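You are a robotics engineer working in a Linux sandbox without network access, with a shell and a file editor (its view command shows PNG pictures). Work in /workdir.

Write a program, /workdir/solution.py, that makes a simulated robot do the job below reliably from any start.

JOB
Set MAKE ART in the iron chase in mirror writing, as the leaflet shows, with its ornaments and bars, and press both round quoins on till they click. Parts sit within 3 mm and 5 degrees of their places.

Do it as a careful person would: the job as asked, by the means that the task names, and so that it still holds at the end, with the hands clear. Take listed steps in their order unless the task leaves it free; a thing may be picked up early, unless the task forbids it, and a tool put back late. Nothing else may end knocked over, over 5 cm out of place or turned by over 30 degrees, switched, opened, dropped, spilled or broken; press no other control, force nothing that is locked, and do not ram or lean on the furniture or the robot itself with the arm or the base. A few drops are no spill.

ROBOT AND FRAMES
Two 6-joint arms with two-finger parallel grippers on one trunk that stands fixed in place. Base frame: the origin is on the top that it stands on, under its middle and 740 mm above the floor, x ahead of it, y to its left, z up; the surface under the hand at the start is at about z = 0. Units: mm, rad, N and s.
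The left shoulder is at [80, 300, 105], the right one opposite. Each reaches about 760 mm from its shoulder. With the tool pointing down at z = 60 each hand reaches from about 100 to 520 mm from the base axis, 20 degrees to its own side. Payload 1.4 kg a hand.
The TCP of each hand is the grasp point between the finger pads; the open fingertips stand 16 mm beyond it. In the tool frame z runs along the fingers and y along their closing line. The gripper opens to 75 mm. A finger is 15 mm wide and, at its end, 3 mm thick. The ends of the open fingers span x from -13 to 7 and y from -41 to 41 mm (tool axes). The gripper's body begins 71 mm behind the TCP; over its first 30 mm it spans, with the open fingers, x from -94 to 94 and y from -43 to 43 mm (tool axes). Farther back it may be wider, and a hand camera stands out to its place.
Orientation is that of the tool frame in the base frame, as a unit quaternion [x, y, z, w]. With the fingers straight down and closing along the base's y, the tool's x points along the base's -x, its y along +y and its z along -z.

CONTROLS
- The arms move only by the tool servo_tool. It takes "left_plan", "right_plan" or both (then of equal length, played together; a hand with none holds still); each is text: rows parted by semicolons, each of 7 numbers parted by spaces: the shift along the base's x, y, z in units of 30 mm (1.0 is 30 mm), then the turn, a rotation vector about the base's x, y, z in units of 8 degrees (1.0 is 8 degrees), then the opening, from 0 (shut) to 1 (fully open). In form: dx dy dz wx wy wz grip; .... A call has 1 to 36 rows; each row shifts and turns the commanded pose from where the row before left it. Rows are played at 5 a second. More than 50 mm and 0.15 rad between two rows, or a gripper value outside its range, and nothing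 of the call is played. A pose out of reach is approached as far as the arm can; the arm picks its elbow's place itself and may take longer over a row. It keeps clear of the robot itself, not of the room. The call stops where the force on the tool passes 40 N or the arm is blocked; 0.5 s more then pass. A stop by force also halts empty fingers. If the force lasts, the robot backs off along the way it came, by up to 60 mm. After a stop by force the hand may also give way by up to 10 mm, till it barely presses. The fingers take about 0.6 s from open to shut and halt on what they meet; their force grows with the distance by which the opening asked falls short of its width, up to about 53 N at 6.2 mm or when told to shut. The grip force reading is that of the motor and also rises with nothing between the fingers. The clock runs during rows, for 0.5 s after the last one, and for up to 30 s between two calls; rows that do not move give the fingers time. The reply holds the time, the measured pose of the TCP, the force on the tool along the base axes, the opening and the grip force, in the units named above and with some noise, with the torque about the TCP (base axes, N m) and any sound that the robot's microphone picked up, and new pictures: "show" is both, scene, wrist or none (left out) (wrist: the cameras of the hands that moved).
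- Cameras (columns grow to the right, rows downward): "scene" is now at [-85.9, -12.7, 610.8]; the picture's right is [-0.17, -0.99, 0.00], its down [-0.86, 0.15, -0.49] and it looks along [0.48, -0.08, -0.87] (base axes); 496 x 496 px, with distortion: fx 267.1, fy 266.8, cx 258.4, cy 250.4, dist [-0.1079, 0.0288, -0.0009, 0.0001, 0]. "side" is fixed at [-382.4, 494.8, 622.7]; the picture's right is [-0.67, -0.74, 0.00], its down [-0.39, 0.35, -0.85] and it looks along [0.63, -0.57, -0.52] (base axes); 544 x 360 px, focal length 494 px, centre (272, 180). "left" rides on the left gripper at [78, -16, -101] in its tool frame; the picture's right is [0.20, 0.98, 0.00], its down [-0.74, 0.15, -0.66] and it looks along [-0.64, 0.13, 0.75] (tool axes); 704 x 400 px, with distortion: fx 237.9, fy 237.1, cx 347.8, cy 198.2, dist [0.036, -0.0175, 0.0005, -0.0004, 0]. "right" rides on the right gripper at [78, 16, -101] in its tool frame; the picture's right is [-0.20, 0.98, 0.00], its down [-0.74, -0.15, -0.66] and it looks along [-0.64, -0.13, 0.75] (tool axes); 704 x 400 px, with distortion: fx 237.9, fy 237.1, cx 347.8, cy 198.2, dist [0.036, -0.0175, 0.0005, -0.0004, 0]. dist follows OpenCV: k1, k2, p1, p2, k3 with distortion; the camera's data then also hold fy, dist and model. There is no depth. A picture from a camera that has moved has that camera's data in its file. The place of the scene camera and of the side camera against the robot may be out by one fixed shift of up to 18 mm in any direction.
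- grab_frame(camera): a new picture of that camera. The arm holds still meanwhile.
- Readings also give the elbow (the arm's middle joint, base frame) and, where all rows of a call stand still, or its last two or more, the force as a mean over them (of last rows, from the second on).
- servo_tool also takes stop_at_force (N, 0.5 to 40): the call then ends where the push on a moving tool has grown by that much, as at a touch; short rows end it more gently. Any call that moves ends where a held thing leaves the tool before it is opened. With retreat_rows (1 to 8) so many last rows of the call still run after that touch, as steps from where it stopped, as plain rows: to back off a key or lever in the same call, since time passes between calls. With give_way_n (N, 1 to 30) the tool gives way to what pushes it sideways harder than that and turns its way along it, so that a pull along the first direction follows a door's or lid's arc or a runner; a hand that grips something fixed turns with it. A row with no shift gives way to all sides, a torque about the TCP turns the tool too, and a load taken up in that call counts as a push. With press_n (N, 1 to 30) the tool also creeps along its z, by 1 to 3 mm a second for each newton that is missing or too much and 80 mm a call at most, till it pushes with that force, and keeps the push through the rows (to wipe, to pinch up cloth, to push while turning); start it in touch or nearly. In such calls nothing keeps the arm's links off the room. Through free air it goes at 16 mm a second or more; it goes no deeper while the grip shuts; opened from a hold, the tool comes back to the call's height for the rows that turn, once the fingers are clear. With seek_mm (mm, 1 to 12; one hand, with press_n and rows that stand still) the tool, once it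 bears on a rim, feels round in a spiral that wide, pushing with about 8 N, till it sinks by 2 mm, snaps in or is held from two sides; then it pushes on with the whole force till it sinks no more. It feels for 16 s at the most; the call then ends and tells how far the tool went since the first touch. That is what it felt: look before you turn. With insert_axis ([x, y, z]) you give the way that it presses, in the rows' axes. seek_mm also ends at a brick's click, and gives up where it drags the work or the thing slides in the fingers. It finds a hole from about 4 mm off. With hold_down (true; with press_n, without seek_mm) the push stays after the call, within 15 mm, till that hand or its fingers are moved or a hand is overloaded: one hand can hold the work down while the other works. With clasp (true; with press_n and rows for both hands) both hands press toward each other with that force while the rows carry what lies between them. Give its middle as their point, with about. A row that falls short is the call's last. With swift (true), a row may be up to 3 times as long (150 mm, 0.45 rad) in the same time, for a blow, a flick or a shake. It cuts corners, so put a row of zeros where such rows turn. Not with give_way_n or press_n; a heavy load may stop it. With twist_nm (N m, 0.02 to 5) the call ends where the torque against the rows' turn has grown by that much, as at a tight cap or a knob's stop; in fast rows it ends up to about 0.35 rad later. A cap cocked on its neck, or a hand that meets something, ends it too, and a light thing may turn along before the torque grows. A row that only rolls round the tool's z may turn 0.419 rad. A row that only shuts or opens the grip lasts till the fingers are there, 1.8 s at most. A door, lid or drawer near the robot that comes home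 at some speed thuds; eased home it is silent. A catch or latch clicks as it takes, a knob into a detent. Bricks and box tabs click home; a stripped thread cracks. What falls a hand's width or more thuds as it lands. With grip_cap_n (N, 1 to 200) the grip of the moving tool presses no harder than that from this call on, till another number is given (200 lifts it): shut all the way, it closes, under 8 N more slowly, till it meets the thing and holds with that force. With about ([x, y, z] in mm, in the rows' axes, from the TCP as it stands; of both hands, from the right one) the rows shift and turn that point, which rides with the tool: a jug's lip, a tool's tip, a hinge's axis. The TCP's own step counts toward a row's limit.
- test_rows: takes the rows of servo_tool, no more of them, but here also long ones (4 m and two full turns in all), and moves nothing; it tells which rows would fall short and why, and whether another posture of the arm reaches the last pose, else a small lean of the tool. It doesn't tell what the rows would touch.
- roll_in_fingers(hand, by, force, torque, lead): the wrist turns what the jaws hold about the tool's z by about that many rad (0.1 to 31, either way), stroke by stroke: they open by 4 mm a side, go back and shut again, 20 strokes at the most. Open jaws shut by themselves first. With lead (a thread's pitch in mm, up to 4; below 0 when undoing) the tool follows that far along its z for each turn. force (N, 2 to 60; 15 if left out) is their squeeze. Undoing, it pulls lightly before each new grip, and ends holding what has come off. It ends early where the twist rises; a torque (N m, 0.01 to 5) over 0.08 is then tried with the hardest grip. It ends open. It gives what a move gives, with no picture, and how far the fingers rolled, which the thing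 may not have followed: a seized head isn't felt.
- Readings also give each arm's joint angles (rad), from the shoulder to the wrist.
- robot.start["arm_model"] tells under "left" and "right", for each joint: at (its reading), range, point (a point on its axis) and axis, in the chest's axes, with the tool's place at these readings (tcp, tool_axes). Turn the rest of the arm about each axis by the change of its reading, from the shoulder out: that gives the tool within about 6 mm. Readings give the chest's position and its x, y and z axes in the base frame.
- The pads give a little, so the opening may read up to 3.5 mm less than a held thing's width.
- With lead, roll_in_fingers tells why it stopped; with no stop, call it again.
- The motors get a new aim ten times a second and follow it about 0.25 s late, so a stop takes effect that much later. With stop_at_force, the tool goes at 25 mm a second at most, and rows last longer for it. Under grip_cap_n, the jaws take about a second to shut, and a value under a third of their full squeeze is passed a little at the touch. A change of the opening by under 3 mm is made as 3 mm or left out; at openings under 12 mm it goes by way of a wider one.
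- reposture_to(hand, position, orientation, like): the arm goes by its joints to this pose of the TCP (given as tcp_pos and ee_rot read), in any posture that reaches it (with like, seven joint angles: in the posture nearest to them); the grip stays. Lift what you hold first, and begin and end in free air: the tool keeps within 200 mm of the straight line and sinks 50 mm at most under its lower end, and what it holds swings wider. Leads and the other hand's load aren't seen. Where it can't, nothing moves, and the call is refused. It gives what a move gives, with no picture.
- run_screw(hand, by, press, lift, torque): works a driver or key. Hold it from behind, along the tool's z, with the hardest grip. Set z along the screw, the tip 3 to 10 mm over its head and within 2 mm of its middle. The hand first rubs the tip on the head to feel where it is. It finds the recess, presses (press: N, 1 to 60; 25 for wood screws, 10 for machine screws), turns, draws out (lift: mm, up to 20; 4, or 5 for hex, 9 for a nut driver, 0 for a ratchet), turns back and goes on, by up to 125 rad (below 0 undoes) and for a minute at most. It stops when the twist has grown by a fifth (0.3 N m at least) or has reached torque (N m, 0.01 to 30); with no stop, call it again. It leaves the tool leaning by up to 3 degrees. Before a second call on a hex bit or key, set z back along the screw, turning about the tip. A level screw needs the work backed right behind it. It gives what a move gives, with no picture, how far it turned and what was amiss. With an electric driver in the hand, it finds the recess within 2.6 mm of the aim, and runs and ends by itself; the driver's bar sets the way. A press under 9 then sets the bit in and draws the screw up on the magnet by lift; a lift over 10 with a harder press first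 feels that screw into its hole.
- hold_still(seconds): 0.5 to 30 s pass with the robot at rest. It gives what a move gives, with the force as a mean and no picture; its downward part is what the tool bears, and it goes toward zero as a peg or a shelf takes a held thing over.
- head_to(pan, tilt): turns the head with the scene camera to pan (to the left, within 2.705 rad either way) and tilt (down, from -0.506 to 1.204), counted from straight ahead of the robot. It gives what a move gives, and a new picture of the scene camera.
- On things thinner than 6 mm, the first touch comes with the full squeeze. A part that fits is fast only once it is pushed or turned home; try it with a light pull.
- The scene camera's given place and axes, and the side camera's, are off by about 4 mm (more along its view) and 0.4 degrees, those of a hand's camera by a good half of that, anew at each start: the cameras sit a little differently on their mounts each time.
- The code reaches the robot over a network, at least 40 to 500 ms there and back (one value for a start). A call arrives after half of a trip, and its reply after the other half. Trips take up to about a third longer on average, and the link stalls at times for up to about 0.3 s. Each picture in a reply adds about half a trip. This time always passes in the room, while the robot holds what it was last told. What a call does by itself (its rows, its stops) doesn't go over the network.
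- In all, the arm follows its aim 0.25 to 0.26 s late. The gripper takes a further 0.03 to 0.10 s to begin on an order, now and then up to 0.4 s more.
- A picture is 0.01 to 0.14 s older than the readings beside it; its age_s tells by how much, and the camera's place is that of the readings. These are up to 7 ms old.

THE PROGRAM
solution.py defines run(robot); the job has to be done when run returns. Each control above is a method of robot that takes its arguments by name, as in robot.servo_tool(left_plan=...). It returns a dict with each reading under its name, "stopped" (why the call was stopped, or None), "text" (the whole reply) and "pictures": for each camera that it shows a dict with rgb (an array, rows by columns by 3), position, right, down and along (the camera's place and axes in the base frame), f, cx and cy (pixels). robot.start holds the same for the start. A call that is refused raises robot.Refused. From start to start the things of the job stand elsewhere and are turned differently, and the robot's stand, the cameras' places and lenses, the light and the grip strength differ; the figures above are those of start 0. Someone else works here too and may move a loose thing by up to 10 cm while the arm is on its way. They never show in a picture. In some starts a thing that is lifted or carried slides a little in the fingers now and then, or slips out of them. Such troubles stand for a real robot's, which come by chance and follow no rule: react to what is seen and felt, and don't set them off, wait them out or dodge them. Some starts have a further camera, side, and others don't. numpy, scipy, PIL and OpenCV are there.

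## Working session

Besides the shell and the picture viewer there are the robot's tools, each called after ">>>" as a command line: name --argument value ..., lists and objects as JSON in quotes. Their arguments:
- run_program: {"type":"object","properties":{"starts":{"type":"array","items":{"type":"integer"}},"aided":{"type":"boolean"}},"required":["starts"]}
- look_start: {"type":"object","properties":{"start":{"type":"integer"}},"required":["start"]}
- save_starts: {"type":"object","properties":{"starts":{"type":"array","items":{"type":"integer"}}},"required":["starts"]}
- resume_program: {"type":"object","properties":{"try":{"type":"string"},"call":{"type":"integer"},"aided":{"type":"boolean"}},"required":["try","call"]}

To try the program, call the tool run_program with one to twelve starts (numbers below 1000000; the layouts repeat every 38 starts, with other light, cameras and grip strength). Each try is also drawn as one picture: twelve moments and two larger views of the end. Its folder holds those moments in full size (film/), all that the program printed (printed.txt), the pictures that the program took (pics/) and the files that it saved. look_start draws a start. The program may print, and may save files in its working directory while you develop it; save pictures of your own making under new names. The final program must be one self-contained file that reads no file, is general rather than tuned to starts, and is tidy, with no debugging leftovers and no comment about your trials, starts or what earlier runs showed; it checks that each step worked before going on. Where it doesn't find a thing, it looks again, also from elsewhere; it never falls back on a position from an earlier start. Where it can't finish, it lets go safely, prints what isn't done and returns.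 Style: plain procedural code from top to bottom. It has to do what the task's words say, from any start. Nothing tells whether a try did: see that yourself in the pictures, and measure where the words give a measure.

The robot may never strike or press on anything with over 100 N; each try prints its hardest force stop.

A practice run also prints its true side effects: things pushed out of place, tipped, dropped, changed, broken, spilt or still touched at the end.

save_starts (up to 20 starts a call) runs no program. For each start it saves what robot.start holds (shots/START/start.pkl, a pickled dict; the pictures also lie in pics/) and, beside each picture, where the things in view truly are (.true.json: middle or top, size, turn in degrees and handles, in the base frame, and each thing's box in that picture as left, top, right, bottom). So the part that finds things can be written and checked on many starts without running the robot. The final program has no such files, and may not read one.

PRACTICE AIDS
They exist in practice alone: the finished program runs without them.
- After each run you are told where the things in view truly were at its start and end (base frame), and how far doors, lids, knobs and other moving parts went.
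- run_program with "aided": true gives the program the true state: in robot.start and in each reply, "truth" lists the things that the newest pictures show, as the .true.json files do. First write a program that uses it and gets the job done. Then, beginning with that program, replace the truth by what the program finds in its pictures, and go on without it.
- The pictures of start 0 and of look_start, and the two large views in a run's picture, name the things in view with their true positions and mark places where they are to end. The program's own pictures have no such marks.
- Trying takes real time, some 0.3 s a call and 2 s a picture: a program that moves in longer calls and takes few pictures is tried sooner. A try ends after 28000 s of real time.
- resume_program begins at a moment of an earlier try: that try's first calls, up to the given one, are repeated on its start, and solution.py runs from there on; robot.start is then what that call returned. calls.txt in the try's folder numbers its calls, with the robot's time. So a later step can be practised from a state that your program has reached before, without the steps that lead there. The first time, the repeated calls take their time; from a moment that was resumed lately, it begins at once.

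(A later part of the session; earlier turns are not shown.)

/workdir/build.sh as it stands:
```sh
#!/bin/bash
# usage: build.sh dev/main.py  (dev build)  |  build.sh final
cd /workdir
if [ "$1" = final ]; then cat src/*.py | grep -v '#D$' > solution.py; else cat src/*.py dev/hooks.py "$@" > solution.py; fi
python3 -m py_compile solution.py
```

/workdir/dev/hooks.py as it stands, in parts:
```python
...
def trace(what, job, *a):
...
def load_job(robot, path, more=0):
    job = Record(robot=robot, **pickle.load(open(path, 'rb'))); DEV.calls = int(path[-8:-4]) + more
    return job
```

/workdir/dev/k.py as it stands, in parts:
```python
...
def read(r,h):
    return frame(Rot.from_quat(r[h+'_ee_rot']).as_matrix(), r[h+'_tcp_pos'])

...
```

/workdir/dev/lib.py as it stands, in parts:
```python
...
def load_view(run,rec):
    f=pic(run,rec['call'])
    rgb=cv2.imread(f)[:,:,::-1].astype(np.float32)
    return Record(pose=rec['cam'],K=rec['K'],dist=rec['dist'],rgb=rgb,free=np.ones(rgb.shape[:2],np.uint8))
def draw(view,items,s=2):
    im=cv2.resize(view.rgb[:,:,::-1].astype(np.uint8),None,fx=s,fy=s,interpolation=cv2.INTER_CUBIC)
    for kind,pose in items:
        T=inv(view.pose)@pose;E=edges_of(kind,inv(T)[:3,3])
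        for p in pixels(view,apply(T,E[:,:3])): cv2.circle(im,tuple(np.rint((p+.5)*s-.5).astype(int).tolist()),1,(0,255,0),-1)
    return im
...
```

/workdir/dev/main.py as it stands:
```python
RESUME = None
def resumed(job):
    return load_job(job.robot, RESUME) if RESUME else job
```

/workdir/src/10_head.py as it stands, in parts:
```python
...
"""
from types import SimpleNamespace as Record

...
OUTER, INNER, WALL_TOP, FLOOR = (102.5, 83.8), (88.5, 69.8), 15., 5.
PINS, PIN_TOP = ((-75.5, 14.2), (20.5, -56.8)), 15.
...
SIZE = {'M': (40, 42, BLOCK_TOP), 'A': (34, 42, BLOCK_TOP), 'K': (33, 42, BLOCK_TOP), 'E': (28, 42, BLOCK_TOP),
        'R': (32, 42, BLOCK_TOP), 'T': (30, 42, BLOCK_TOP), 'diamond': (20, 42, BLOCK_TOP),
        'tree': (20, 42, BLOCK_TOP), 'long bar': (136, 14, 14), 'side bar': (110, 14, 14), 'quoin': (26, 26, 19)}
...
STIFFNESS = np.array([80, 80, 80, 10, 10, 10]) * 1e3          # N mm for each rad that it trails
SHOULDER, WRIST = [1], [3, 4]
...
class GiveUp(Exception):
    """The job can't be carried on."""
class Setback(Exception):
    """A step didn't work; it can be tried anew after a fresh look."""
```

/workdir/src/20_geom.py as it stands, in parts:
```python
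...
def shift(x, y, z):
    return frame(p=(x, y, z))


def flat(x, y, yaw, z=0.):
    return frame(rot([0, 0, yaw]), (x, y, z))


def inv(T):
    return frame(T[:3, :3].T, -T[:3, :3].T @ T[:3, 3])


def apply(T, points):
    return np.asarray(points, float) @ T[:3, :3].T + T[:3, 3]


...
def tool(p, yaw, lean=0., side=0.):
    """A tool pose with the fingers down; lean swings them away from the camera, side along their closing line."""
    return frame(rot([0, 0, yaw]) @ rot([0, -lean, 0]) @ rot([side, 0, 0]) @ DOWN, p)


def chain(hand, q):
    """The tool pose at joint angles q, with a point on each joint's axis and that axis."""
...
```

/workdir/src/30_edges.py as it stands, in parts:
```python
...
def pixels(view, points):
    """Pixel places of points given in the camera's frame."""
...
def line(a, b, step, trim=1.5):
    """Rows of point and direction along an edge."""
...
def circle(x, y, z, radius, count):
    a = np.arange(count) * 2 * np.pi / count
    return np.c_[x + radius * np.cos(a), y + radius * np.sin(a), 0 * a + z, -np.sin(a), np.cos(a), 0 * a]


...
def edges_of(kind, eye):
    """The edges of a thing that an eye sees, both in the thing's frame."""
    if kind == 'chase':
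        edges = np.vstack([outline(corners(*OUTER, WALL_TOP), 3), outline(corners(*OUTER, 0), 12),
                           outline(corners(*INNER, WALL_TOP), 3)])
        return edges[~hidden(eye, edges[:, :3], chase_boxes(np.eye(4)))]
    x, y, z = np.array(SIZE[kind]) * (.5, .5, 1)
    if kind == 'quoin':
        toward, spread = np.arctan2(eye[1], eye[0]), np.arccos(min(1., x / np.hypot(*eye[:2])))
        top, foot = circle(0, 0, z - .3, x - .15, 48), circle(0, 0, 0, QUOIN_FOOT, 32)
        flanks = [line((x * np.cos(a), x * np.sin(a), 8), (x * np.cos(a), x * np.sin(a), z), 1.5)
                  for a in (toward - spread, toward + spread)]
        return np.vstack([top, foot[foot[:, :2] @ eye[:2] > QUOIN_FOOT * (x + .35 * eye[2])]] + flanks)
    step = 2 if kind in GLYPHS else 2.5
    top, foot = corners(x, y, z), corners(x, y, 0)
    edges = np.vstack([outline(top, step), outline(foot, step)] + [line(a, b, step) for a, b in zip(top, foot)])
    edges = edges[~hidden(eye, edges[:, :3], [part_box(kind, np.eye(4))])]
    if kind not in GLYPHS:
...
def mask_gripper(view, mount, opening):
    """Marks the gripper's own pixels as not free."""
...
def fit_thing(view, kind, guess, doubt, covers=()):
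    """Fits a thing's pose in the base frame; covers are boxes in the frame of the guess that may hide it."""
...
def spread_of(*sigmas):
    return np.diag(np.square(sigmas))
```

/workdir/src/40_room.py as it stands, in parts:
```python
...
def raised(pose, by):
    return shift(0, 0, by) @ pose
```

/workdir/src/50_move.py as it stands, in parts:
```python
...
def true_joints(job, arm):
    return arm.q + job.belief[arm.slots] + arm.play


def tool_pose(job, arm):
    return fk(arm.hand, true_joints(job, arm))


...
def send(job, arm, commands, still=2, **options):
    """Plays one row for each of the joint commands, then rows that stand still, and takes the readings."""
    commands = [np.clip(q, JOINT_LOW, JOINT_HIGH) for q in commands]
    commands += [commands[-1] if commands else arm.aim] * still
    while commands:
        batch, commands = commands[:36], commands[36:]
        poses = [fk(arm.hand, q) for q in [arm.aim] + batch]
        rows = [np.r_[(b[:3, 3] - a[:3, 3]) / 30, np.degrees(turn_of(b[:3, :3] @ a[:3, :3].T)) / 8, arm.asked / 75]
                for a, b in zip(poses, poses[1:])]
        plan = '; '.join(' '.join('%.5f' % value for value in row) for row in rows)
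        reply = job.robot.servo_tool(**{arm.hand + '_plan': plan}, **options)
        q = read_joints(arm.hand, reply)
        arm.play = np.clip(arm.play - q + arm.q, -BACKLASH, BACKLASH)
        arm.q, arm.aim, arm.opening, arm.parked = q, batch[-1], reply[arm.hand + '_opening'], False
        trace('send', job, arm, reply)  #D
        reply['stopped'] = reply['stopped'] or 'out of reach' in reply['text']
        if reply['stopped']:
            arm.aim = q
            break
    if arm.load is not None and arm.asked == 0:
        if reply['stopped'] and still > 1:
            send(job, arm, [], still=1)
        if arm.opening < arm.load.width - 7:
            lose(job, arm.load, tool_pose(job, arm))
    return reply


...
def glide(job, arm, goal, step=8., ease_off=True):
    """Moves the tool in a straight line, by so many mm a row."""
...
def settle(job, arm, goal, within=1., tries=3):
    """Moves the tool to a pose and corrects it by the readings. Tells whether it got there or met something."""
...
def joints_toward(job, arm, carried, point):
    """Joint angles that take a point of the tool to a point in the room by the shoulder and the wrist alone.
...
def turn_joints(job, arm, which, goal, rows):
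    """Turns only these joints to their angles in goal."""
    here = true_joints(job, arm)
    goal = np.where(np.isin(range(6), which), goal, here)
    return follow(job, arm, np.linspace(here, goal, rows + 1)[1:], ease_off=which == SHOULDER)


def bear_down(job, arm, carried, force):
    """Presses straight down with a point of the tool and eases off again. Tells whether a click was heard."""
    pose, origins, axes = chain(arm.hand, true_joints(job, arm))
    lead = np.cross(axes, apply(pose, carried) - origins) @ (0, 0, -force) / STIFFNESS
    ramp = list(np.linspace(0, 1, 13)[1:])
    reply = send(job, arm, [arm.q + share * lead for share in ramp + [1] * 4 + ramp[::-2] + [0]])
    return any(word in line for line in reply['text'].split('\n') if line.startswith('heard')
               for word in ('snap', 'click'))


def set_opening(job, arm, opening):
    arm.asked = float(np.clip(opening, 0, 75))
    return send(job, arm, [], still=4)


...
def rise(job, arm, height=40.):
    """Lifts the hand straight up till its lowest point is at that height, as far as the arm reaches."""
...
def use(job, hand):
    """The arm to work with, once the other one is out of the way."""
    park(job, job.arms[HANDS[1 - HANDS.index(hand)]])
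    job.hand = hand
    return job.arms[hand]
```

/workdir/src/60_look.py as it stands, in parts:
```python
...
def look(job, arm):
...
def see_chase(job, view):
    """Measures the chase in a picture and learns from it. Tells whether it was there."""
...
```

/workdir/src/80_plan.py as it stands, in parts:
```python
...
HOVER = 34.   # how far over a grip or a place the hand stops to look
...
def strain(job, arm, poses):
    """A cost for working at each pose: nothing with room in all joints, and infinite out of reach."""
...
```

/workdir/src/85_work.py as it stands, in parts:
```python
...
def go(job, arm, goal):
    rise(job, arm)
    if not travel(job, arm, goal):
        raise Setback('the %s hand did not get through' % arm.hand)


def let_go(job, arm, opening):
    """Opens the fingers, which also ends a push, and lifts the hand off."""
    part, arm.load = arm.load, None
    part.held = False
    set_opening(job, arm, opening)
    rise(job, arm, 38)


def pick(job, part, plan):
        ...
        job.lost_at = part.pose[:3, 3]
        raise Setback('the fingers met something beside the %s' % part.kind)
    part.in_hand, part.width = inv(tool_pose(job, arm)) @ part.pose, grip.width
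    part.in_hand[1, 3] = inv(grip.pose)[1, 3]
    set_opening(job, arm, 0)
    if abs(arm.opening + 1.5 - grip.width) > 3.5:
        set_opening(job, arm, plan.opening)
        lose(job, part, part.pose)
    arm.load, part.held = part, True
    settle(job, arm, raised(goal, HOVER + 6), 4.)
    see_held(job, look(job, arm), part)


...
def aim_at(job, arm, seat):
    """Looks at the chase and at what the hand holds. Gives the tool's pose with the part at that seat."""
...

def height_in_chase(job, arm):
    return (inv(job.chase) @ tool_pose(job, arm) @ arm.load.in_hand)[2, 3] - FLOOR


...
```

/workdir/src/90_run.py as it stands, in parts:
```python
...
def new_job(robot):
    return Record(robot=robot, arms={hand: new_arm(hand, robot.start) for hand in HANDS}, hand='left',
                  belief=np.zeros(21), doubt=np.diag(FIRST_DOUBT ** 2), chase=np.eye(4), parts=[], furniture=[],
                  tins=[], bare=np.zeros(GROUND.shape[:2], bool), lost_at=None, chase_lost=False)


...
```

>>> resume_program --try "018_start29" --call 574 --aided true

```text
start 29: the program ran to its end; ended at 1266 s after 96 calls; force stops 0; side effects: none; picture: runs/023_start29/film.png
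truly, at the start (base frame, mm): iron chase middle [305.0, -94.0, 8.0], turned -90.0 degrees; letter m block middle [79.0, -126.0, 12.0], turned -57.0 degrees; letter a block middle [372.0, 67.0, 12.0], turned 160.0 degrees; letter k block middle [129.0, -42.0, 12.0], turned -70.0 degrees; letter e block middle [153.0, 311.0, 12.0], turned -16.0 degrees; diamond ornament block middle [257.0, 78.0, 12.0], turned 173.0 degrees; letter a block middle [368.0, 184.0, 12.0], turned -75.0 degrees; letter r block middle [133.0, 168.0, 12.0], turned -86.0 degrees; letter t block middle [318.0, 325.0, 12.0], turned 75.0 degrees; tree ornament block middle [294.0, 221.0, 12.0], turned -31.0 degrees; long spacing bar middle [405.0, -225.0, 7.0], turned 5.0 degrees; long spacing bar middle [173.0, -339.0, 7.0], turned -76.0 degrees; side bar middle [362.0, -291.0, 7.0], turned -152.0 degrees; round quoin middle [163.0, -176.0, 10.0], turned -60.0 degrees; round quoin middle [310.0, -449.0, 10.0], turned 150.0 degrees; ink tin middle [634.0, 370.0, 28.0], turned 0.0 degrees
truly, at the end (base frame, mm): iron chase middle [305.0, -94.0, 8.0], turned -90.0 degrees; letter m block middle [354.0, -163.0, 17.0], turned -90.0 degrees; letter a block middle [354.0, -126.0, 17.0], turned -90.0 degrees; letter k block middle [354.0, -92.0, 17.0], turned -90.0 degrees; letter e block middle [354.0, -62.0, 17.0], turned -90.0 degrees; diamond ornament block middle [298.0, -173.0, 17.0], turned -90.0 degrees; letter a block middle [298.0, -146.0, 17.0], turned -90.0 degrees; letter r block middle [298.0, -113.0, 17.0], turned -90.0 degrees; letter t block middle [298.0, -82.0, 17.0], turned -90.0 degrees; tree ornament block middle [298.0, -56.0, 17.0], turned -90.0 degrees; long spacing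 bar middle [326.0, -115.0, 12.0], turned 90.0 degrees; long spacing bar middle [270.0, -115.0, 12.0], turned 90.0 degrees; side bar middle [319.0, -39.0, 12.0], turned 179.0 degrees; round quoin middle [319.0, -19.0, 15.0], turned -125.0 degrees; round quoin middle [310.0, -449.0, 10.0], turned 150.0 degrees; leaflet middle [596.0, -101.0, 133.0], turned -91.0 degrees
rray([-0.  , -0.54])) (array([-0.5,  0.8, 18. ]), 1) [0.14 1.67]
   line (array([-3.37, -0.38, 19.04]), array([ 0.51, -0.26])) (array([-1.5, -0.2, 19. ]), 0) [ 0.12 -0.27]
(-1.5, -1.5) peck (array([-1.48, -0.53,  6.52]), array([-0.96,  0.46])) (array([-1.43, -0.34,  6.46]), array([-0.46,  0.42])) (array([-0.5, -0.2,  6. ]), 1) [-1.91, -2.85, 0.29] []
   line (array([-3.47,  1.22, 19.24]), array([ 0.73, -0.74])) (array([-1.5,  0.8, 19. ]), 1) [-1.43 -2.34]
   line (array([-3.79,  4.  , 19.67]), array([ 0.47, -1.58])) (array([-2.5,  3.8, 20. ]), 2) [ 0.35 -0.43]
(-1.5, 3) peck (array([-0.67,  1.14,  7.54]), array([-1.4 ,  0.03])) (array([-0.92,  1.28,  7.24]), array([-0.92, -0.03])) (array([0.5, 0.8, 7. ]), 2) [-3.04, -3.49, 0.76] []
   line (array([-3.24,  3.13, 18.56]), array([ 0.33, -1.23])) (array([-1.5,  2.8, 19. ]), 1) [3.05 3.47]
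   line (array([-3.07, -1.01, 19.04]), array([ 0.67, -0.06])) (array([-1.5, -1.2, 19. ]), 0) [0.41 0.48]
(-1.5, -3) peck (array([-0.32, -3.65,  9.74]), array([-0.63,  1.15])) (array([-0.54, -3.85,  9.68]), array([-0.38,  1.19])) (array([ 1.5, -4.2, 10. ]), 1) [-2.7, -3.27, 1.83] []
   line (array([-2.36, -3.28, 18.22]), array([0.5 , 0.52])) (array([-0.5, -3.2, 18. ]), 0) [-1.29 -4.28]
   line (array([-1.26,  1.04, 20.49]), array([ 0.13, -0.94])) (array([ 0.5,  0.8, 21. ]), 1) [ 0.07 -0.42]
(1, 0) peck (array([-0.03,  0.52, 10.94]), array([-1.19, -0.05])) (array([-0.01,  0.39, 11.13]), array([-1.13, -0.08])) (array([ 1.5, -0.2, 11. ]), 2) [-2.29, -2.9, 3.06] []
   line (array([-1.11,  1.37, 16.12]), array([-0.21, -0.82])) (array([ 0.5,  0.8, 16. ]), 1) [-2.74  2.96]
   line (array([-6.26,  1.15, 17.21]), array([ 1.31, -0.62])) (array([-4.5,  0.8, 17. ]), 1) [ 0.56 -0.22]
(-4.5, 0) peck (array([-5.22, -0.9 ,  9.96]), array([0.48, 0.42])) (array([-5.14, -0.87,  9.65]), array([0.3 , 0.41])) (array([-3.5, -1.2, 10. ]), 0) [-2.65, -3.86, 0.78] []
   line (array([-6.23,  0.15, 18.35]), array([ 1.11, -0.25])) (array([-4.5, -0.2, 18. ]), 1) [ 1.71 -2.6 ]
   line (array([-5.26,  1.98, 21.13]), array([ 1.  , -1.03])) (array([-3.5,  1.8, 21. ]), 2) [ 1.63 -0.67]
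   line (array([-3.78,  1.67, 21.73]), array([ 0.74, -1.07])) (array([-2.5,  1.8, 22. ]), 1) [ 0.31 -0.03]
(-1.5, 0) peck (array([-1.29,  0.58,  4.26]), array([-1.3 ,  0.22])) (array([-1.34,  0.26,  3.98]), array([-0.96,  0.21])) (array([ 0.5, -0.2,  4. ]), 1) [-2.27, -3.33, -0.35] []
press True (array([-1.16, -0.82,  0.28]), array([-0.88,  0.45]))
(array([ 0.5, -0.2,  0. ]), 0)
```

```bash
cd /workdir && sed 's/array//g' runs/023_start29/printed.txt | cut -c1-220; grep TEXT runs/023_start29/trace.txt | cut -c1-200
```

```text
   line (([ 0.25, -0.37, 17.61]), ([0.2 , 0.18])) (([ 1.5, -0.2, 17. ]), 0) [-1.97 -0.18]
   line (([-3.06,  0.6 , 17.06]), ([ 0.49, -0.26])) (([-1.5,  0.8, 17. ]), 1) [ 1.01 -1.29]
   line (([-1.99,  1.38, 17.3 ]), ([ 0.21, -0.53])) (([-0.5,  0.8, 17. ]), 1) [ 0.69 -0.09]
(0, 0) peck (([0.14, 0.17, 7.21]), ([-1.2 ,  0.43])) (([-0.35,  0.08,  7.33]), ([-0.76,  0.36])) (([ 0.5, -0.2,  7. ]), 1) [-1.55, -2.26, 0.15] []
   line (([-1.95,  1.53, 17.39]), ([ 0.18, -0.57])) (([-0.5,  0.8, 17. ]), 1) [-0.29  0.88]
   line (([-2.63,  0.93, 19.52]), ([ 0.45, -0.59])) (([-1.5,  0.8, 19. ]), 1) [-0.55  0.06]
(-1.5, 0) peck (([-1.19, -0.75,  6.95]), ([-0.87,  0.62])) (([-1.3 , -0.61,  6.94]), ([-0.58,  0.59])) (([ 0.5, -1.2,  7. ]), 1) [-1.86, -2.33, 0.26] []
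   line (([-3.27,  0.25, 17.55]), ([ 0.47, -0.21])) (([-1.5, -0.2, 17. ]), 1) [-1.17  0.  ]
   line (([-4.37,  1.01, 17.66]), ([ 0.77, -0.48])) (([-2.5,  0.8, 17. ]), 1) [ 0.05 -0.07]
(-3, 0) peck (([-4.65,  0.64, 10.02]), ([0.18, 0.15])) (([-4.63,  0.88,  9.82]), ([0.13, 0.15])) (([-3.5,  0.8, 10. ]), 0) [-2.37, -3.21, 2.44] []
   line (([-6.55,  2.47, 16.6 ]), ([ 0.87, -0.6 ])) (([-5.5,  1.8, 16. ]), 1) [ 2.76 -2.13]
   line (([-3.75,  2.04, 19.48]), ([ 0.3 , -0.82])) (([-2.5,  1.8, 19. ]), 1) [ 0.  -0.8]
   line (([-3.61,  2.56, 20.13]), ([ 0.39, -1.  ])) (([-2.5,  1.8, 20. ]), 1) [ 0.1  -0.35]
(-1.5, 1.5) peck (([-0.89,  0.08,  6.1 ]), ([-1.36,  0.49])) (([-0.89,  0.38,  6.17]), ([-0.95,  0.38])) (([ 0.5, -0.2,  6. ]), 1) [-1.26, -1.4, 0.29] []
   line (([-1.9 ,  1.1 , 17.97]), ([-0.  , -0.54])) (([-0.5,  0.8, 18. ]), 1) [0.14 1.67]
   line (([-3.37, -0.38, 19.04]), ([ 0.51, -0.26])) (([-1.5, -0.2, 19. ]), 0) [ 0.12 -0.27]
(-1.5, -1.5) peck (([-1.48, -0.53,  6.52]), ([-0.96,  0.46])) (([-1.43, -0.34,  6.46]), ([-0.46,  0.42])) (([-0.5, -0.2,  6. ]), 1) [-1.91, -2.85, 0.29] []
   line (([-3.47,  1.22, 19.24]), ([ 0.73, -0.74])) (([-1.5,  0.8, 19. ]), 1) [-1.43 -2.34]
   line (([-3.79,  4.  , 19.67]), ([ 0.47, -1.58])) (([-2.5,  3.8, 20. ]), 2) [ 0.35 -0.43]
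(-1.5, 3) peck (([-0.67,  1.14,  7.54]), ([-1.4 ,  0.03])) (([-0.92,  1.28,  7.24]), ([-0.92, -0.03])) (([0.5, 0.8, 7. ]), 2) [-3.04, -3.49, 0.76] []
   line (([-3.24,  3.13, 18.56]), ([ 0.33, -1.23])) (([-1.5,  2.8, 19. ]), 1) [3.05 3.47]
   line (([-3.07, -1.01, 19.04]), ([ 0.67, -0.06])) (([-1.5, -1.2, 19. ]), 0) [0.41 0.48]
(-1.5, -3) peck (([-0.32, -3.65,  9.74]), ([-0.63,  1.15])) (([-0.54, -3.85,  9.68]), ([-0.38,  1.19])) (([ 1.5, -4.2, 10. ]), 1) [-2.7, -3.27, 1.83] []
   line (([-2.36, -3.28, 18.22]), ([0.5 , 0.52])) (([-0.5, -3.2, 18. ]), 0) [-1.29 -4.28]
   line (([-1.26,  1.04, 20.49]), ([ 0.13, -0.94])) (([ 0.5,  0.8, 21. ]), 1) [ 0.07 -0.42]
(1, 0) peck (([-0.03,  0.52, 10.94]), ([-1.19, -0.05])) (([-0.01,  0.39, 11.13]), ([-1.13, -0.08])) (([ 1.5, -0.2, 11. ]), 2) [-2.29, -2.9, 3.06] []
   line (([-1.11,  1.37, 16.12]), ([-0.21, -0.82])) (([ 0.5,  0.8, 16. ]), 1) [-2.74  2.96]
   line (([-6.26,  1.15, 17.21]), ([ 1.31, -0.62])) (([-4.5,  0.8, 17. ]), 1) [ 0.56 -0.22]
(-4.5, 0) peck (([-5.22, -0.9 ,  9.96]), ([0.48, 0.42])) (([-5.14, -0.87,  9.65]), ([0.3 , 0.41])) (([-3.5, -1.2, 10. ]), 0) [-2.65, -3.86, 0.78] []
   line (([-6.23,  0.15, 18.35]), ([ 1.11, -0.25])) (([-4.5, -0.2, 18. ]), 1) [ 1.71 -2.6 ]
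   line (([-5.26,  1.98, 21.13]), ([ 1.  , -1.03])) (([-3.5,  1.8, 21. ]), 2) [ 1.63 -0.67]
   line (([-3.78,  1.67, 21.73]), ([ 0.74, -1.07])) (([-2.5,  1.8, 22. ]), 1) [ 0.31 -0.03]
(-1.5, 0) peck (([-1.29,  0.58,  4.26]), ([-1.3 ,  0.22])) (([-1.34,  0.26,  3.98]), ([-0.96,  0.21])) (([ 0.5, -0.2,  4. ]), 1) [-2.27, -3.33, -0.35] []
press True (([-1.16, -0.82,  0.28]), ([-0.88,  0.45]))
(([ 0.5, -0.2,  0. ]), 0)
[667 1261s] TEXT servo_tool ['heard: snap']
```

```bash
cd /workdir && cat > dev/h2.py <<'E'
exec(open('dev/lib.py').read())
run='023_start29'
V=pickle.load(open(f'runs/{run}/views.pkl','rb'));S=pickle.load(open(glob.glob(f'runs/{run}/state_*.pkl')[0],'rb'));arm=S['arms']['right']
calls=sorted({r['call'] for r in V})
items=[]
for c in calls:
    R={r['kind']:r for r in V if r['call']==c}
    if 'chase' in R and 'quoin' in R:
        rel=(inv(R['chase']['pose'])@R['quoin']['pose'])
        if rel[2,3]<13: items.append((c,R))
print([c for c,_ in items])
base=edges_of
def test(zt,rt,rf,zfl,rfl):
    global edges_of
    def e(kind,eye):
        if kind!='quoin': return base(kind,eye)
        x=13.;toward, spread = np.arctan2(eye[1], eye[0]), np.arccos(min(1., x / np.hypot(*eye[:2])))
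        top, foot = circle(0, 0, zt, rt, 48), circle(0, 0, 0, rf, 32)
        flanks = [line((rfl * np.cos(a), rfl * np.sin(a), zfl), (rfl * np.cos(a), rfl * np.sin(a), zt), 1.5) for a in (toward - spread, toward + spread)]
        return np.vstack([top, foot[foot[:, :2] @ eye[:2] > rf * (x + .35 * eye[2])]] + flanks)
    edges_of=e;out=[]
    for c,R in items:
        v=load_view(run,R['quoin']);mask_gripper(v,arm.mount,26.2);P=R['quoin']['pose']
        ch=R['quoin']['cam']@inv(R['chase']['cam'])@R['chase']['pose']
        for _ in range(3):
            f=fit_thing(v,'quoin',P,spread_of(1.5,1.5,1.5,.003,.003,.01));P=f.pose
        out.append(np.r_[(inv(ch)@P)[:3,3]-(*PINS[0],5),f.share,f.count])
    print((zt,rt,rf),np.mean(out,0),np.std(out,0)[:2]); return v,P
for a in ((18.7,12.85,11.1,8,13),(19.7,12.85,11.1,8,13),(19.7,12.6,11.1,8,13),(19.3,13,11.1,8,13),(19.7,13,11.1,8,13),(19.7,12.85,11.1,8,13)): v,P=test(*a)
im=draw(v,[('quoin',P)],6);uv=pixels(v,apply(inv(v.pose),P[:3,3]))*6;x,y=uv.astype(int)
raw=cv2.resize(v.rgb[:,:,::-1].astype(np.uint8),None,fx=6,fy=6,interpolation=cv2.INTER_CUBIC)
cv2.imwrite('v/a.png',np.hstack([im[y-250:y+350,x-300:x+300],raw[y-250:y+350,x-300:x+300]]))
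E
python3 dev/h2.py
```

```text
[7, 10, 17, 20, 23, 36]
(18.7, 12.85, 11.1) [-0.71  0.04  6.64  0.82 31.83] [0.37 0.62]
(19.7, 12.85, 11.1) [-0.71  0.78  5.99  0.72 29.33] [0.47 1.34]
(19.7, 12.6, 11.1) [ 0.09  0.47  7.05  0.69 28.67] [0.69 1.27]
(19.3, 13, 11.1) [-1.22  0.52  5.45  0.78 31.  ] [0.35 1.06]
(19.7, 13, 11.1) [-1.19  0.54  5.3   0.77 30.67] [0.36 1.07]
(19.7, 12.85, 11.1) [-0.71  0.78  5.99  0.72 29.33] [0.47 1.34]
```

View /workdir/v/a.png

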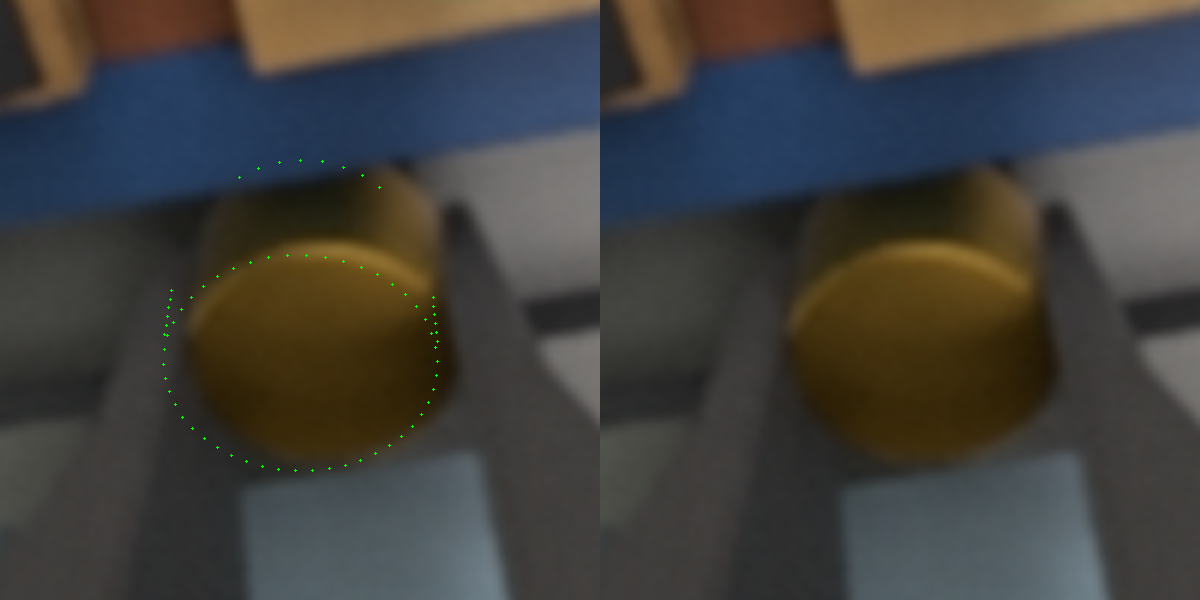

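```bash
cd /workdir && python3 - <<'E'
s=open('src/30_edges.py').read()
s=s.replace("circle(0, 0, z - .3, x - .15, 48)","circle(0, 0, z, x - .3, 48)")
open('src/30_edges.py','w').write(s)

s=open('src/50_move.py').read()
a=s.index('def bear_down'); b=s.index('def set_opening')
s=s[:a]+'''def bear_down(job, arm, carried, force):
    """Presses straight down with a point of the tool, and eases off again."""
    pose, origins, axes = chain(arm.hand, true_joints(job, arm))
    lead = np.cross(axes, apply(pose, carried) - origins) @ (0, 0, -force) / STIFFNESS
    ramp = list(np.linspace(0, 1, 13)[1:])
    send(job, arm, [arm.q + share * lead for share in ramp + [1] * 4 + ramp[::-2] + [0]])


'''+s[b:]
s=s.replace("""        reply['stopped'] = reply""","""        job.clicked |= re.search('heard:.*(snap|click)', reply['text']) is not None
        reply['stopped'] = reply""")
open('src/50_move.py','w').write(s)
s=open('src/10_head.py').read()
s=s.replace("from types import","import re\nfrom types import")
open('src/10_head.py','w').write(s)

s=open('src/85_work.py').read()
s=s[:s.index('def height_in_chase')]
s=s.replace("    arm.load, part.held = part, True\n","    arm.load, part.held, part.failed = part, True, part.failed[:-1]\n")
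open('src/85_work.py','w').write(s.rstrip()+'\n\n\n')
open('src/87_quoin.py','w').write('''# ---------------------------------------------------------------- locking the form

def line_up(job, arm, over):
    """Holds a quoin so that a turn of the shoulder alone takes its foot to the pin's height at that seat."""
    settle(job, arm, raised(aim_at(job, arm, over), 21), 3.)
    for _ in range(4):
        aim_at(job, arm, over)
        goal = joints_toward(job, arm, arm.load.in_hand[:3, 3], apply(job.chase, (*over[:2, 3], PIN_TOP)))
        for turns in range(4):
            if turns == 3 or np.abs(goal - true_joints(job, arm))[WRIST].max() < .003:
                break
            turn_joints(job, arm, WRIST, goal, 1)
        if turns == 0:
            return


def set_quoin(job, arm, seat):
    """Lowers a quoin, now here and now there, till it goes onto its pin, and presses it on."""
    part, job.clicked = arm.load, False
    to_bar = flat(0, 0, 0 if seat[0, 3] < -50 else np.pi / 2)[:3, :2]
    go(job, arm, raised(job.chase @ seat @ inv(part.in_hand), HOVER))
    for aside in ((-.5, 0), (-1.5, 0), (-.5, 2), (-.5, -2), (1, 0), (-3, 0), (-2, 2.5), (-2, -2.5), (0, 0)):
        over = shift(*(to_bar @ aside)) @ seat
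        line_up(job, arm, over)
        foot = part.in_hand[:3, 3]
        turn_joints(job, arm, SHOULDER, joints_toward(job, arm, foot, apply(job.chase @ over, (0, 0, -1))), 7)
        aim_at(job, arm, seat)
        off = (inv(job.chase) @ tool_pose(job, arm) @ part.in_hand - seat)[:3, 3]
        trace('say', job, 'quoin', aside, off)  #D
        if off[2] < PIN_TOP - FLOOR - 2.5 and np.linalg.norm(off[:2]) < 4:
            for force in (28, 35):
                if not job.clicked:
                    bear_down(job, arm, foot, force)
            let_go(job, arm, part.width + 10)
            part.seat, part.done = seat, job.clicked
            return
        turn_joints(job, arm, SHOULDER, joints_toward(job, arm, foot, apply(job.chase @ over, (0, 0, 21))), 4)
    raise Setback('the quoin does not go onto its pin')


def press_quoin(job, part):
    """Presses with the shut fingers on top of a quoin that hasn't clicked yet."""
    job.clicked, top = False, apply(job.chase @ part.seat, (0, 0, SIZE['quoin'][2]))
    ways = [(lean ** 2 + .1 * (arm.hand != job.hand) + strain(job, arm, [pose])[0], arm, pose)
            for arm in job.arms.values() for lean in (0, .2, .4, -.2) for yaw in np.arange(12) * np.pi / 6
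            for pose in [tool(top, yaw, lean) @ shift(-2, 0, -16)]]
    _, arm, pose = min(ways, key=lambda way: way[0])
    over = inv(job.chase) @ pose
    rise(job, use(job, arm.hand))
    arm.asked = 0.
    go(job, arm, raised(pose, 20))
    see_chase(job, look(job, arm))
    settle(job, arm, job.chase @ raised(over, 8), 2.)
    glide(job, arm, job.chase @ raised(over, -2), 3)
    for force in (33, 45):
        if not job.clicked:
            bear_down(job, arm, (2, 0, 16), force)
    rise(job, arm)
    part.done = job.clicked
    if not part.done:
        raise GiveUp('a quoin does not click')


''')
s=open('src/90_run.py').read()
s=s.replace("lost_at=None, chase_lost=False)","lost_at=None, chase_lost=False, clicked=False)")
open('src/90_run.py','w').write(s)
s=open('dev/hooks.py').read()
s=s.replace("    return job\nRESUME","    job.clicked = False\n    return job\nRESUME")
open('dev/hooks.py','w').write(s)
E
echo "RESUME = '/workdir/runs/018_start29/state_0574.pkl'" > dev/r.py; ./build.sh dev/main.py dev/r.py
```

```text
(no output)
```

>>> resume_program --try "018_start29" --call 574 --aided false

```text
start 29: the program crashed; ended at 1113 s after 1 calls; force stops 0; side effects: none; picture: runs/024_start29/film.png
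truly, at the start (base frame, mm): iron chase middle [305.0, -94.0, 8.0], turned -90.0 degrees; letter m block middle [79.0, -126.0, 12.0], turned -57.0 degrees; letter a block middle [372.0, 67.0, 12.0], turned 160.0 degrees; letter k block middle [129.0, -42.0, 12.0], turned -70.0 degrees; letter e block middle [153.0, 311.0, 12.0], turned -16.0 degrees; diamond ornament block middle [257.0, 78.0, 12.0], turned 173.0 degrees; letter a block middle [368.0, 184.0, 12.0], turned -75.0 degrees; letter r block middle [133.0, 168.0, 12.0], turned -86.0 degrees; letter t block middle [318.0, 325.0, 12.0], turned 75.0 degrees; tree ornament block middle [294.0, 221.0, 12.0], turned -31.0 degrees; long spacing bar middle [405.0, -225.0, 7.0], turned 5.0 degrees; long spacing bar middle [173.0, -339.0, 7.0], turned -76.0 degrees; side bar middle [362.0, -291.0, 7.0], turned -152.0 degrees; round quoin middle [163.0, -176.0, 10.0], turned -60.0 degrees; round quoin middle [310.0, -449.0, 10.0], turned 150.0 degrees; ink tin middle [634.0, 370.0, 28.0], turned 0.0 degrees
truly, at the end (base frame, mm): iron chase middle [305.0, -94.0, 8.0], turned -90.0 degrees; letter m block middle [354.0, -163.0, 17.0], turned -90.0 degrees; letter a block middle [354.0, -126.0, 17.0], turned -90.0 degrees; letter k block middle [354.0, -92.0, 17.0], turned -90.0 degrees; letter e block middle [354.0, -62.0, 17.0], turned -90.0 degrees; diamond ornament block middle [298.0, -173.0, 17.0], turned -90.0 degrees; letter a block middle [298.0, -146.0, 17.0], turned -90.0 degrees; letter r block middle [298.0, -113.0, 17.0], turned -90.0 degrees; letter t block middle [298.0, -82.0, 17.0], turned -90.0 degrees; tree ornament block middle [298.0, -56.0, 17.0], turned -90.0 degrees; long spacing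 bar middle [326.0, -115.0, 12.0], turned 90.0 degrees; long spacing bar middle [270.0, -115.0, 12.0], turned 90.0 degrees; side bar middle [319.0, -39.0, 12.0], turned 179.0 degrees; round quoin middle [163.0, -176.0, 10.0], turned -60.0 degrees; round quoin middle [310.0, -449.0, 10.0], turned 150.0 degrees; leaflet middle [596.0, -101.0, 133.0], turned -91.0 degrees
Traceback (most recent call last):
  File "solution.py", line 1666, in run
    set_form(job)
    ~~~~~~~~^^^^^
  File "solution.py", line 1641, in set_form
    fetch(job, number)
    ~~~~~^^^^^^^^^^^^^
  File "solution.py", line 1602, in fetch
    pick(job, part, plan)
    ~~~~^^^^^^^^^^^^^^^^^
  File "solution.py", line 1370, in pick
    set_opening(job, arm, plan.opening)
    ~~~~~~~~~~~^^^^^^^^^^^^^^^^^^^^^^^^
  File "solution.py", line 644, in set_opening
    return send(job, arm, [], still=4)
  File "solution.py", line 548, in send
    job.clicked |= re.search('heard:.*(snap|click)', reply['text']) is not None
    ^^^^^^^^^^^
AttributeError: 'types.SimpleNamespace' object has no attribute 'clicked'
```

```bash
cd /workdir && grep -v 'send\|fit \|look #\|travel' runs/024_start29/trace.txt | cut -c1-200
```

```text
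[574 0s] STATE 12 quoin
[574 0s] PLAN quoin right 0.0 26 46 0.0 None
```

```bash
cd /workdir && python3 - <<'E'
s=open('dev/hooks.py').read()
s=s.replace("job = Record(robot=robot, **pickle.load(open(path, 'rb')));","job = new_job(robot); vars(job).update(pickle.load(open(path, 'rb')));")
open('dev/hooks.py','w').write(s)
E
./build.sh dev/main.py dev/r.py; cat > t.sh <<'E'
#!/bin/bash
# short trace of the newest (or given) run
d=${1:-$(ls -d /workdir/runs/* | tail -1)}; [ -d "$d" ] || d=/workdir/runs/$1
grep -v '  send\|fit \|look #\|travel\| settle' $d/trace.txt | cut -c1-${2:-170}
E
chmod +x t.sh
```

```text
(no output)
```

>>> resume_program --try "018_start29" --call 574 --aided false

```text
start 29: the program ran to its end; ended at 1224 s after 54 calls; force stops 0; side effects: none; picture: runs/025_start29/film.png
truly, at the start (base frame, mm): iron chase middle [305.0, -94.0, 8.0], turned -90.0 degrees; letter m block middle [79.0, -126.0, 12.0], turned -57.0 degrees; letter a block middle [372.0, 67.0, 12.0], turned 160.0 degrees; letter k block middle [129.0, -42.0, 12.0], turned -70.0 degrees; letter e block middle [153.0, 311.0, 12.0], turned -16.0 degrees; diamond ornament block middle [257.0, 78.0, 12.0], turned 173.0 degrees; letter a block middle [368.0, 184.0, 12.0], turned -75.0 degrees; letter r block middle [133.0, 168.0, 12.0], turned -86.0 degrees; letter t block middle [318.0, 325.0, 12.0], turned 75.0 degrees; tree ornament block middle [294.0, 221.0, 12.0], turned -31.0 degrees; long spacing bar middle [405.0, -225.0, 7.0], turned 5.0 degrees; long spacing bar middle [173.0, -339.0, 7.0], turned -76.0 degrees; side bar middle [362.0, -291.0, 7.0], turned -152.0 degrees; round quoin middle [163.0, -176.0, 10.0], turned -60.0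 degrees; round quoin middle [310.0, -449.0, 10.0], turned 150.0 degrees; ink tin middle [634.0, 370.0, 28.0], turned 0.0 degrees
truly, at the end (base frame, mm): iron chase middle [305.0, -94.0, 8.0], turned -90.0 degrees; letter m block middle [354.0, -163.0, 17.0], turned -90.0 degrees; letter a block middle [354.0, -126.0, 17.0], turned -90.0 degrees; letter k block middle [354.0, -92.0, 17.0], turned -90.0 degrees; letter e block middle [354.0, -62.0, 17.0], turned -90.0 degrees; diamond ornament block middle [298.0, -173.0, 17.0], turned -90.0 degrees; letter a block middle [298.0, -146.0, 17.0], turned -90.0 degrees; letter r block middle [298.0, -113.0, 17.0], turned -90.0 degrees; letter t block middle [298.0, -82.0, 17.0], turned -90.0 degrees; tree ornament block middle [298.0, -56.0, 17.0], turned -90.0 degrees; long spacing bar middle [326.0, -115.0, 12.0], turned 90.0 degrees; long spacing bar middle [270.0, -115.0, 12.0], turned 90.0 degrees; side bar middle [319.0, -39.0, 12.0], turned 179.0 degrees; round quoin middle [319.0, -19.0, 15.0], turned -126.0 degrees; round quoin middle [249.0, -115.0, 15.0], turned 84.0 degrees; ink tin middle [634.0, 370.0, 28.0], turned 0.0 degrees
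```

```bash
cd /workdir && ./t.sh
```

```text
[574 0s] STATE 12 quoin
[574 0s] PLAN quoin right 0.0 26 46 0.0 None
[600 1157s] quoin (-0.5, 0) [-0.64  0.    1.42]
[601 1162s] TEXT servo_tool ['heard: snap']
[603 1166s] STATE 13 quoin
[603 1166s] PLAN quoin right 0.0 26 46 0.0 None
[623 1205s] quoin (-0.5, 0) [0.31 1.44 2.01]
[625 1216s] TEXT servo_tool ['heard: snap']
[627 1220s] STATE end
```

```bash
cd /workdir && ./build.sh dev/main.py
```

```text
(no output)
```

>>> run_program --starts '[0,1,4]' --aided false

```text
start 0: the program ran to its end; ended at 1179 s after 604 calls; force stops 0; side effects: none; picture: runs/026_start0/film.png
truly, at the start (base frame, mm): iron chase middle [298.0, -64.0, 8.0], turned -91.0 degrees; letter m block middle [335.0, 153.0, 12.0], turned -42.0 degrees; letter a block middle [251.0, 150.0, 12.0], turned -35.0 degrees; letter k block middle [465.0, 21.0, 12.0], turned -44.0 degrees; letter e block middle [109.0, 126.0, 12.0], turned -25.0 degrees; diamond ornament block middle [522.0, 230.0, 12.0], turned -71.0 degrees; letter a block middle [167.0, 201.0, 12.0], turned -27.0 degrees; letter r block middle [154.0, -262.0, 12.0], turned -179.0 degrees; letter t block middle [242.0, 275.0, 12.0], turned 150.0 degrees; tree ornament block middle [106.0, -111.0, 12.0], turned 153.0 degrees; long spacing bar middle [216.0, -293.0, 7.0], turned -89.0 degrees; long spacing bar middle [238.0, -444.0, 7.0], turned -18.0 degrees; side bar middle [306.0, -255.0, 7.0], turned -41.0 degrees; round quoin middle [349.0, -362.0, 10.0], turned 40.0 degrees; round quoin middle [431.0, -172.0, 10.0], turned 85.0 degrees; ink tin middle [634.0, 370.0, 28.0], turned 0.0 degrees
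truly, at the end (base frame, mm): iron chase middle [298.0, -64.0, 8.0], turned -91.0 degrees; letter m block middle [345.0, -134.0, 17.0], turned -91.0 degrees; letter a block middle [346.0, -97.0, 17.0], turned -91.0 degrees; letter k block middle [347.0, -63.0, 17.0], turned -91.0 degrees; letter e block middle [347.0, -33.0, 17.0], turned -91.0 degrees; diamond ornament block middle [289.0, -143.0, 17.0], turned -91.0 degrees; letter a block middle [289.0, -116.0, 17.0], turned -91.0 degrees; letter r block middle [290.0, -83.0, 17.0], turned -91.0 degrees; letter t block middle [291.0, -52.0, 17.0], turned -91.0 degrees; tree ornament block middle [291.0, -27.0, 17.0], turned -91.0 degrees; long spacing bar middle [262.0, -84.0, 12.0], turned -91.0 degrees; long spacing bar middle [318.0, -85.0, 12.0], turned 89.0 degrees; side bar middle [313.0, -9.0, 12.0], turned -3.0 degrees; round quoin middle [313.0, 11.0, 15.0], turned 42.0 degrees; round quoin middle [240.0, -84.0, 15.0], turned -39.0 degrees; ink tin middle [634.0, 370.0, 28.0], turned 0.0 degrees
Trying again: the fingers met something beside the E
Trying again: the fingers met something beside the tree

start 1: the program ran to its end; ended at 1440 s after 693 calls; force stops 0; side effects: none; picture: runs/026_start1/film.png
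truly, at the start (base frame, mm): iron chase middle [323.0, 288.0, 8.0], turned 89.0 degrees; letter m block middle [355.0, 531.0, 12.0], turned -114.0 degrees; letter a block middle [421.0, 672.0, 12.0], turned -171.0 degrees; letter k block middle [163.0, 510.0, 12.0], turned -175.0 degrees; letter e block middle [276.0, 587.0, 12.0], turned 7.0 degrees; diamond ornament block middle [98.0, 422.0, 12.0], turned -145.0 degrees; letter a block middle [394.0, 436.0, 12.0], turned -175.0 degrees; letter r block middle [190.0, 334.0, 12.0], turned 120.0 degrees; letter t block middle [304.0, 470.0, 12.0], turned 104.0 degrees; tree ornament block middle [439.0, 527.0, 12.0], turned 153.0 degrees; long spacing bar middle [399.0, -37.0, 7.0], turned 136.0 degrees; long spacing bar middle [196.0, 108.0, 7.0], turned -79.0 degrees; side bar middle [387.0, 93.0, 7.0], turned -102.0 degrees; round quoin middle [174.0, 257.0, 10.0], turned 129.0 degrees; round quoin middle [85.0, -45.0, 10.0], turned 158.0 degrees
truly, at the end (base frame, mm): iron chase middle [369.0, 262.0, 8.0], turned 90.0 degrees; letter m block middle [320.0, 331.0, 17.0], turned 90.0 degrees; letter a block middle [376.0, 314.0, 17.0], turned 90.0 degrees; letter k block middle [320.0, 261.0, 17.0], turned 90.0 degrees; letter e block middle [320.0, 230.0, 17.0], turned 90.0 degrees; diamond ornament block middle [376.0, 341.0, 17.0], turned -90.0 degrees; letter a block middle [320.0, 294.0, 17.0], turned 90.0 degrees; letter r block middle [376.0, 281.0, 17.0], turned 90.0 degrees; letter t block middle [376.0, 250.0, 17.0], turned 90.0 degrees; tree ornament block middle [376.0, 225.0, 17.0], turned 90.0 degrees; long spacing bar middle [404.0, 282.0, 12.0], turned -90.0 degrees; long spacing bar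 middle [348.0, 283.0, 12.0], turned -90.0 degrees; side bar middle [354.0, 208.0, 12.0], turned 0.0 degrees; round quoin middle [426.0, 282.0, 15.0], turned 116.0 degrees; round quoin middle [354.0, 187.0, 15.0], turned 60.0 degrees; leaflet middle [586.0, 294.0, 133.0], turned -90.0 degrees

start 4: the program crashed; ended at 924 s after 439 calls; force stops 0; side effects: sort t2 is still touched; picture: runs/026_start4/film.png
truly, at the start (base frame, mm): iron chase middle [364.0, 12.0, 8.0], turned 146.0 degrees; letter m block middle [558.0, 315.0, 12.0], turned 114.0 degrees; letter a block middle [421.0, 445.0, 12.0], turned -90.0 degrees; letter k block middle [388.0, 205.0, 12.0], turned -35.0 degrees; letter e block middle [293.0, 225.0, 12.0], turned -112.0 degrees; diamond ornament block middle [384.0, 300.0, 12.0], turned -10.0 degrees; letter a block middle [596.0, 248.0, 12.0], turned -116.0 degrees; letter r block middle [259.0, 384.0, 12.0], turned -63.0 degrees; letter t block middle [640.0, 437.0, 12.0], turned 144.0 degrees; tree ornament block middle [531.0, 445.0, 12.0], turned -114.0 degrees; long spacing bar middle [99.0, -52.0, 7.0], turned -120.0 degrees; long spacing bar middle [175.0, -78.0, 7.0], turned 34.0 degrees; side bar middle [234.0, 152.0, 7.0], turned -57.0 degrees; round quoin middle [191.0, 80.0, 10.0], turned -66.0 degrees; round quoin middle [197.0, -221.0, 10.0], turned 65.0 degrees; leaflet middle [484.0, -220.0, 133.0], turned -134.0 degrees
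truly, at the end (base frame, mm): iron chase middle [364.0, 12.0, 8.0], turned 146.0 degrees; letter m block middle [280.0, 10.0, 17.0], turned 146.0 degrees; letter a block middle [311.0, -11.0, 17.0], turned 146.0 degrees; letter k block middle [338.0, -30.0, 17.0], turned 146.0 degrees; letter e block middle [364.0, -47.0, 17.0], turned 146.0 degrees; diamond ornament block middle [303.0, 62.0, 17.0], turned -34.0 degrees; letter a block middle [326.0, 47.0, 17.0], turned 146.0 degrees; letter r block middle [353.0, 28.0, 17.0], turned 146.0 degrees; letter t block middle [639.0, 437.0, 12.0], turned 143.0 degrees; tree ornament block middle [531.0, 445.0, 12.0], turned -114.0 degrees; long spacing bar middle [99.0, -52.0, 7.0], turned -120.0 degrees; long spacing bar middle [336.0, 6.0, 12.0], turned 146.0 degrees; side bar middle [234.0, 152.0, 7.0], turned -57.0 degrees; round quoin middle [191.0, 80.0, 10.0], turned -66.0 degrees; round quoin middle [197.0, -221.0, 10.0], turned 65.0 degrees; leaflet middle [486.0, -225.0, 133.0], turned -133.0 degrees
Trying again: the fingers met something beside the T
Trying again: the fingers met something beside the T
Trying again: the fingers met something beside the T
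Trying again: the fingers met something beside the T
Trying again: the fingers met something beside the T
Traceback (most recent call last):
  File "solution.py", line 1666, in run
    set_form(job)
    ~~~~~~~~^^^^^
  File "solution.py", line 1641, in set_form
    fetch(job, number)
    ~~~~~^^^^^^^^^^^^^
  File "solution.py", line 1602, in fetch
    pick(job, part, plan)
    ~~~~^^^^^^^^^^^^^^^^^
  File "solution.py", line 1396, in pick
    settle(job, arm, raised(goal, HOVER + 6), 4.)
    ~~~~~~^^^^^^^^^^^^^^^^^^^^^^^^^^^^^^^^^^^^^^^
  File "solution.py", line 607, in settle
    stopped = glide(job, arm, goal, ease_off=len(misses) == 1)['stopped']
              ~~~~~^^^^^^^^^^^^^^^^^^^^^^^^^^^^^^^^^^^^^^^^^^^
  File "solution.py", line 594, in glide
    return follow(job, arm, ik(arm.hand, np.array(poses)), ease_off)
  File "solution.py", line 579, in follow
    return send(job, arm, commands)
  File "solution.py", line 543, in send
    reply = job.robot.servo_tool(**{arm.hand + '_plan': plan}, **options)
  File "solution.py", line 1682, in call
    reply = getattr(self.r, name)(**k); DEV.calls += 1; DEV.t = reply.get('t', DEV.t); DEV.last = reply
Refused: row 7 steps farther than a row can; nothing moved
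```

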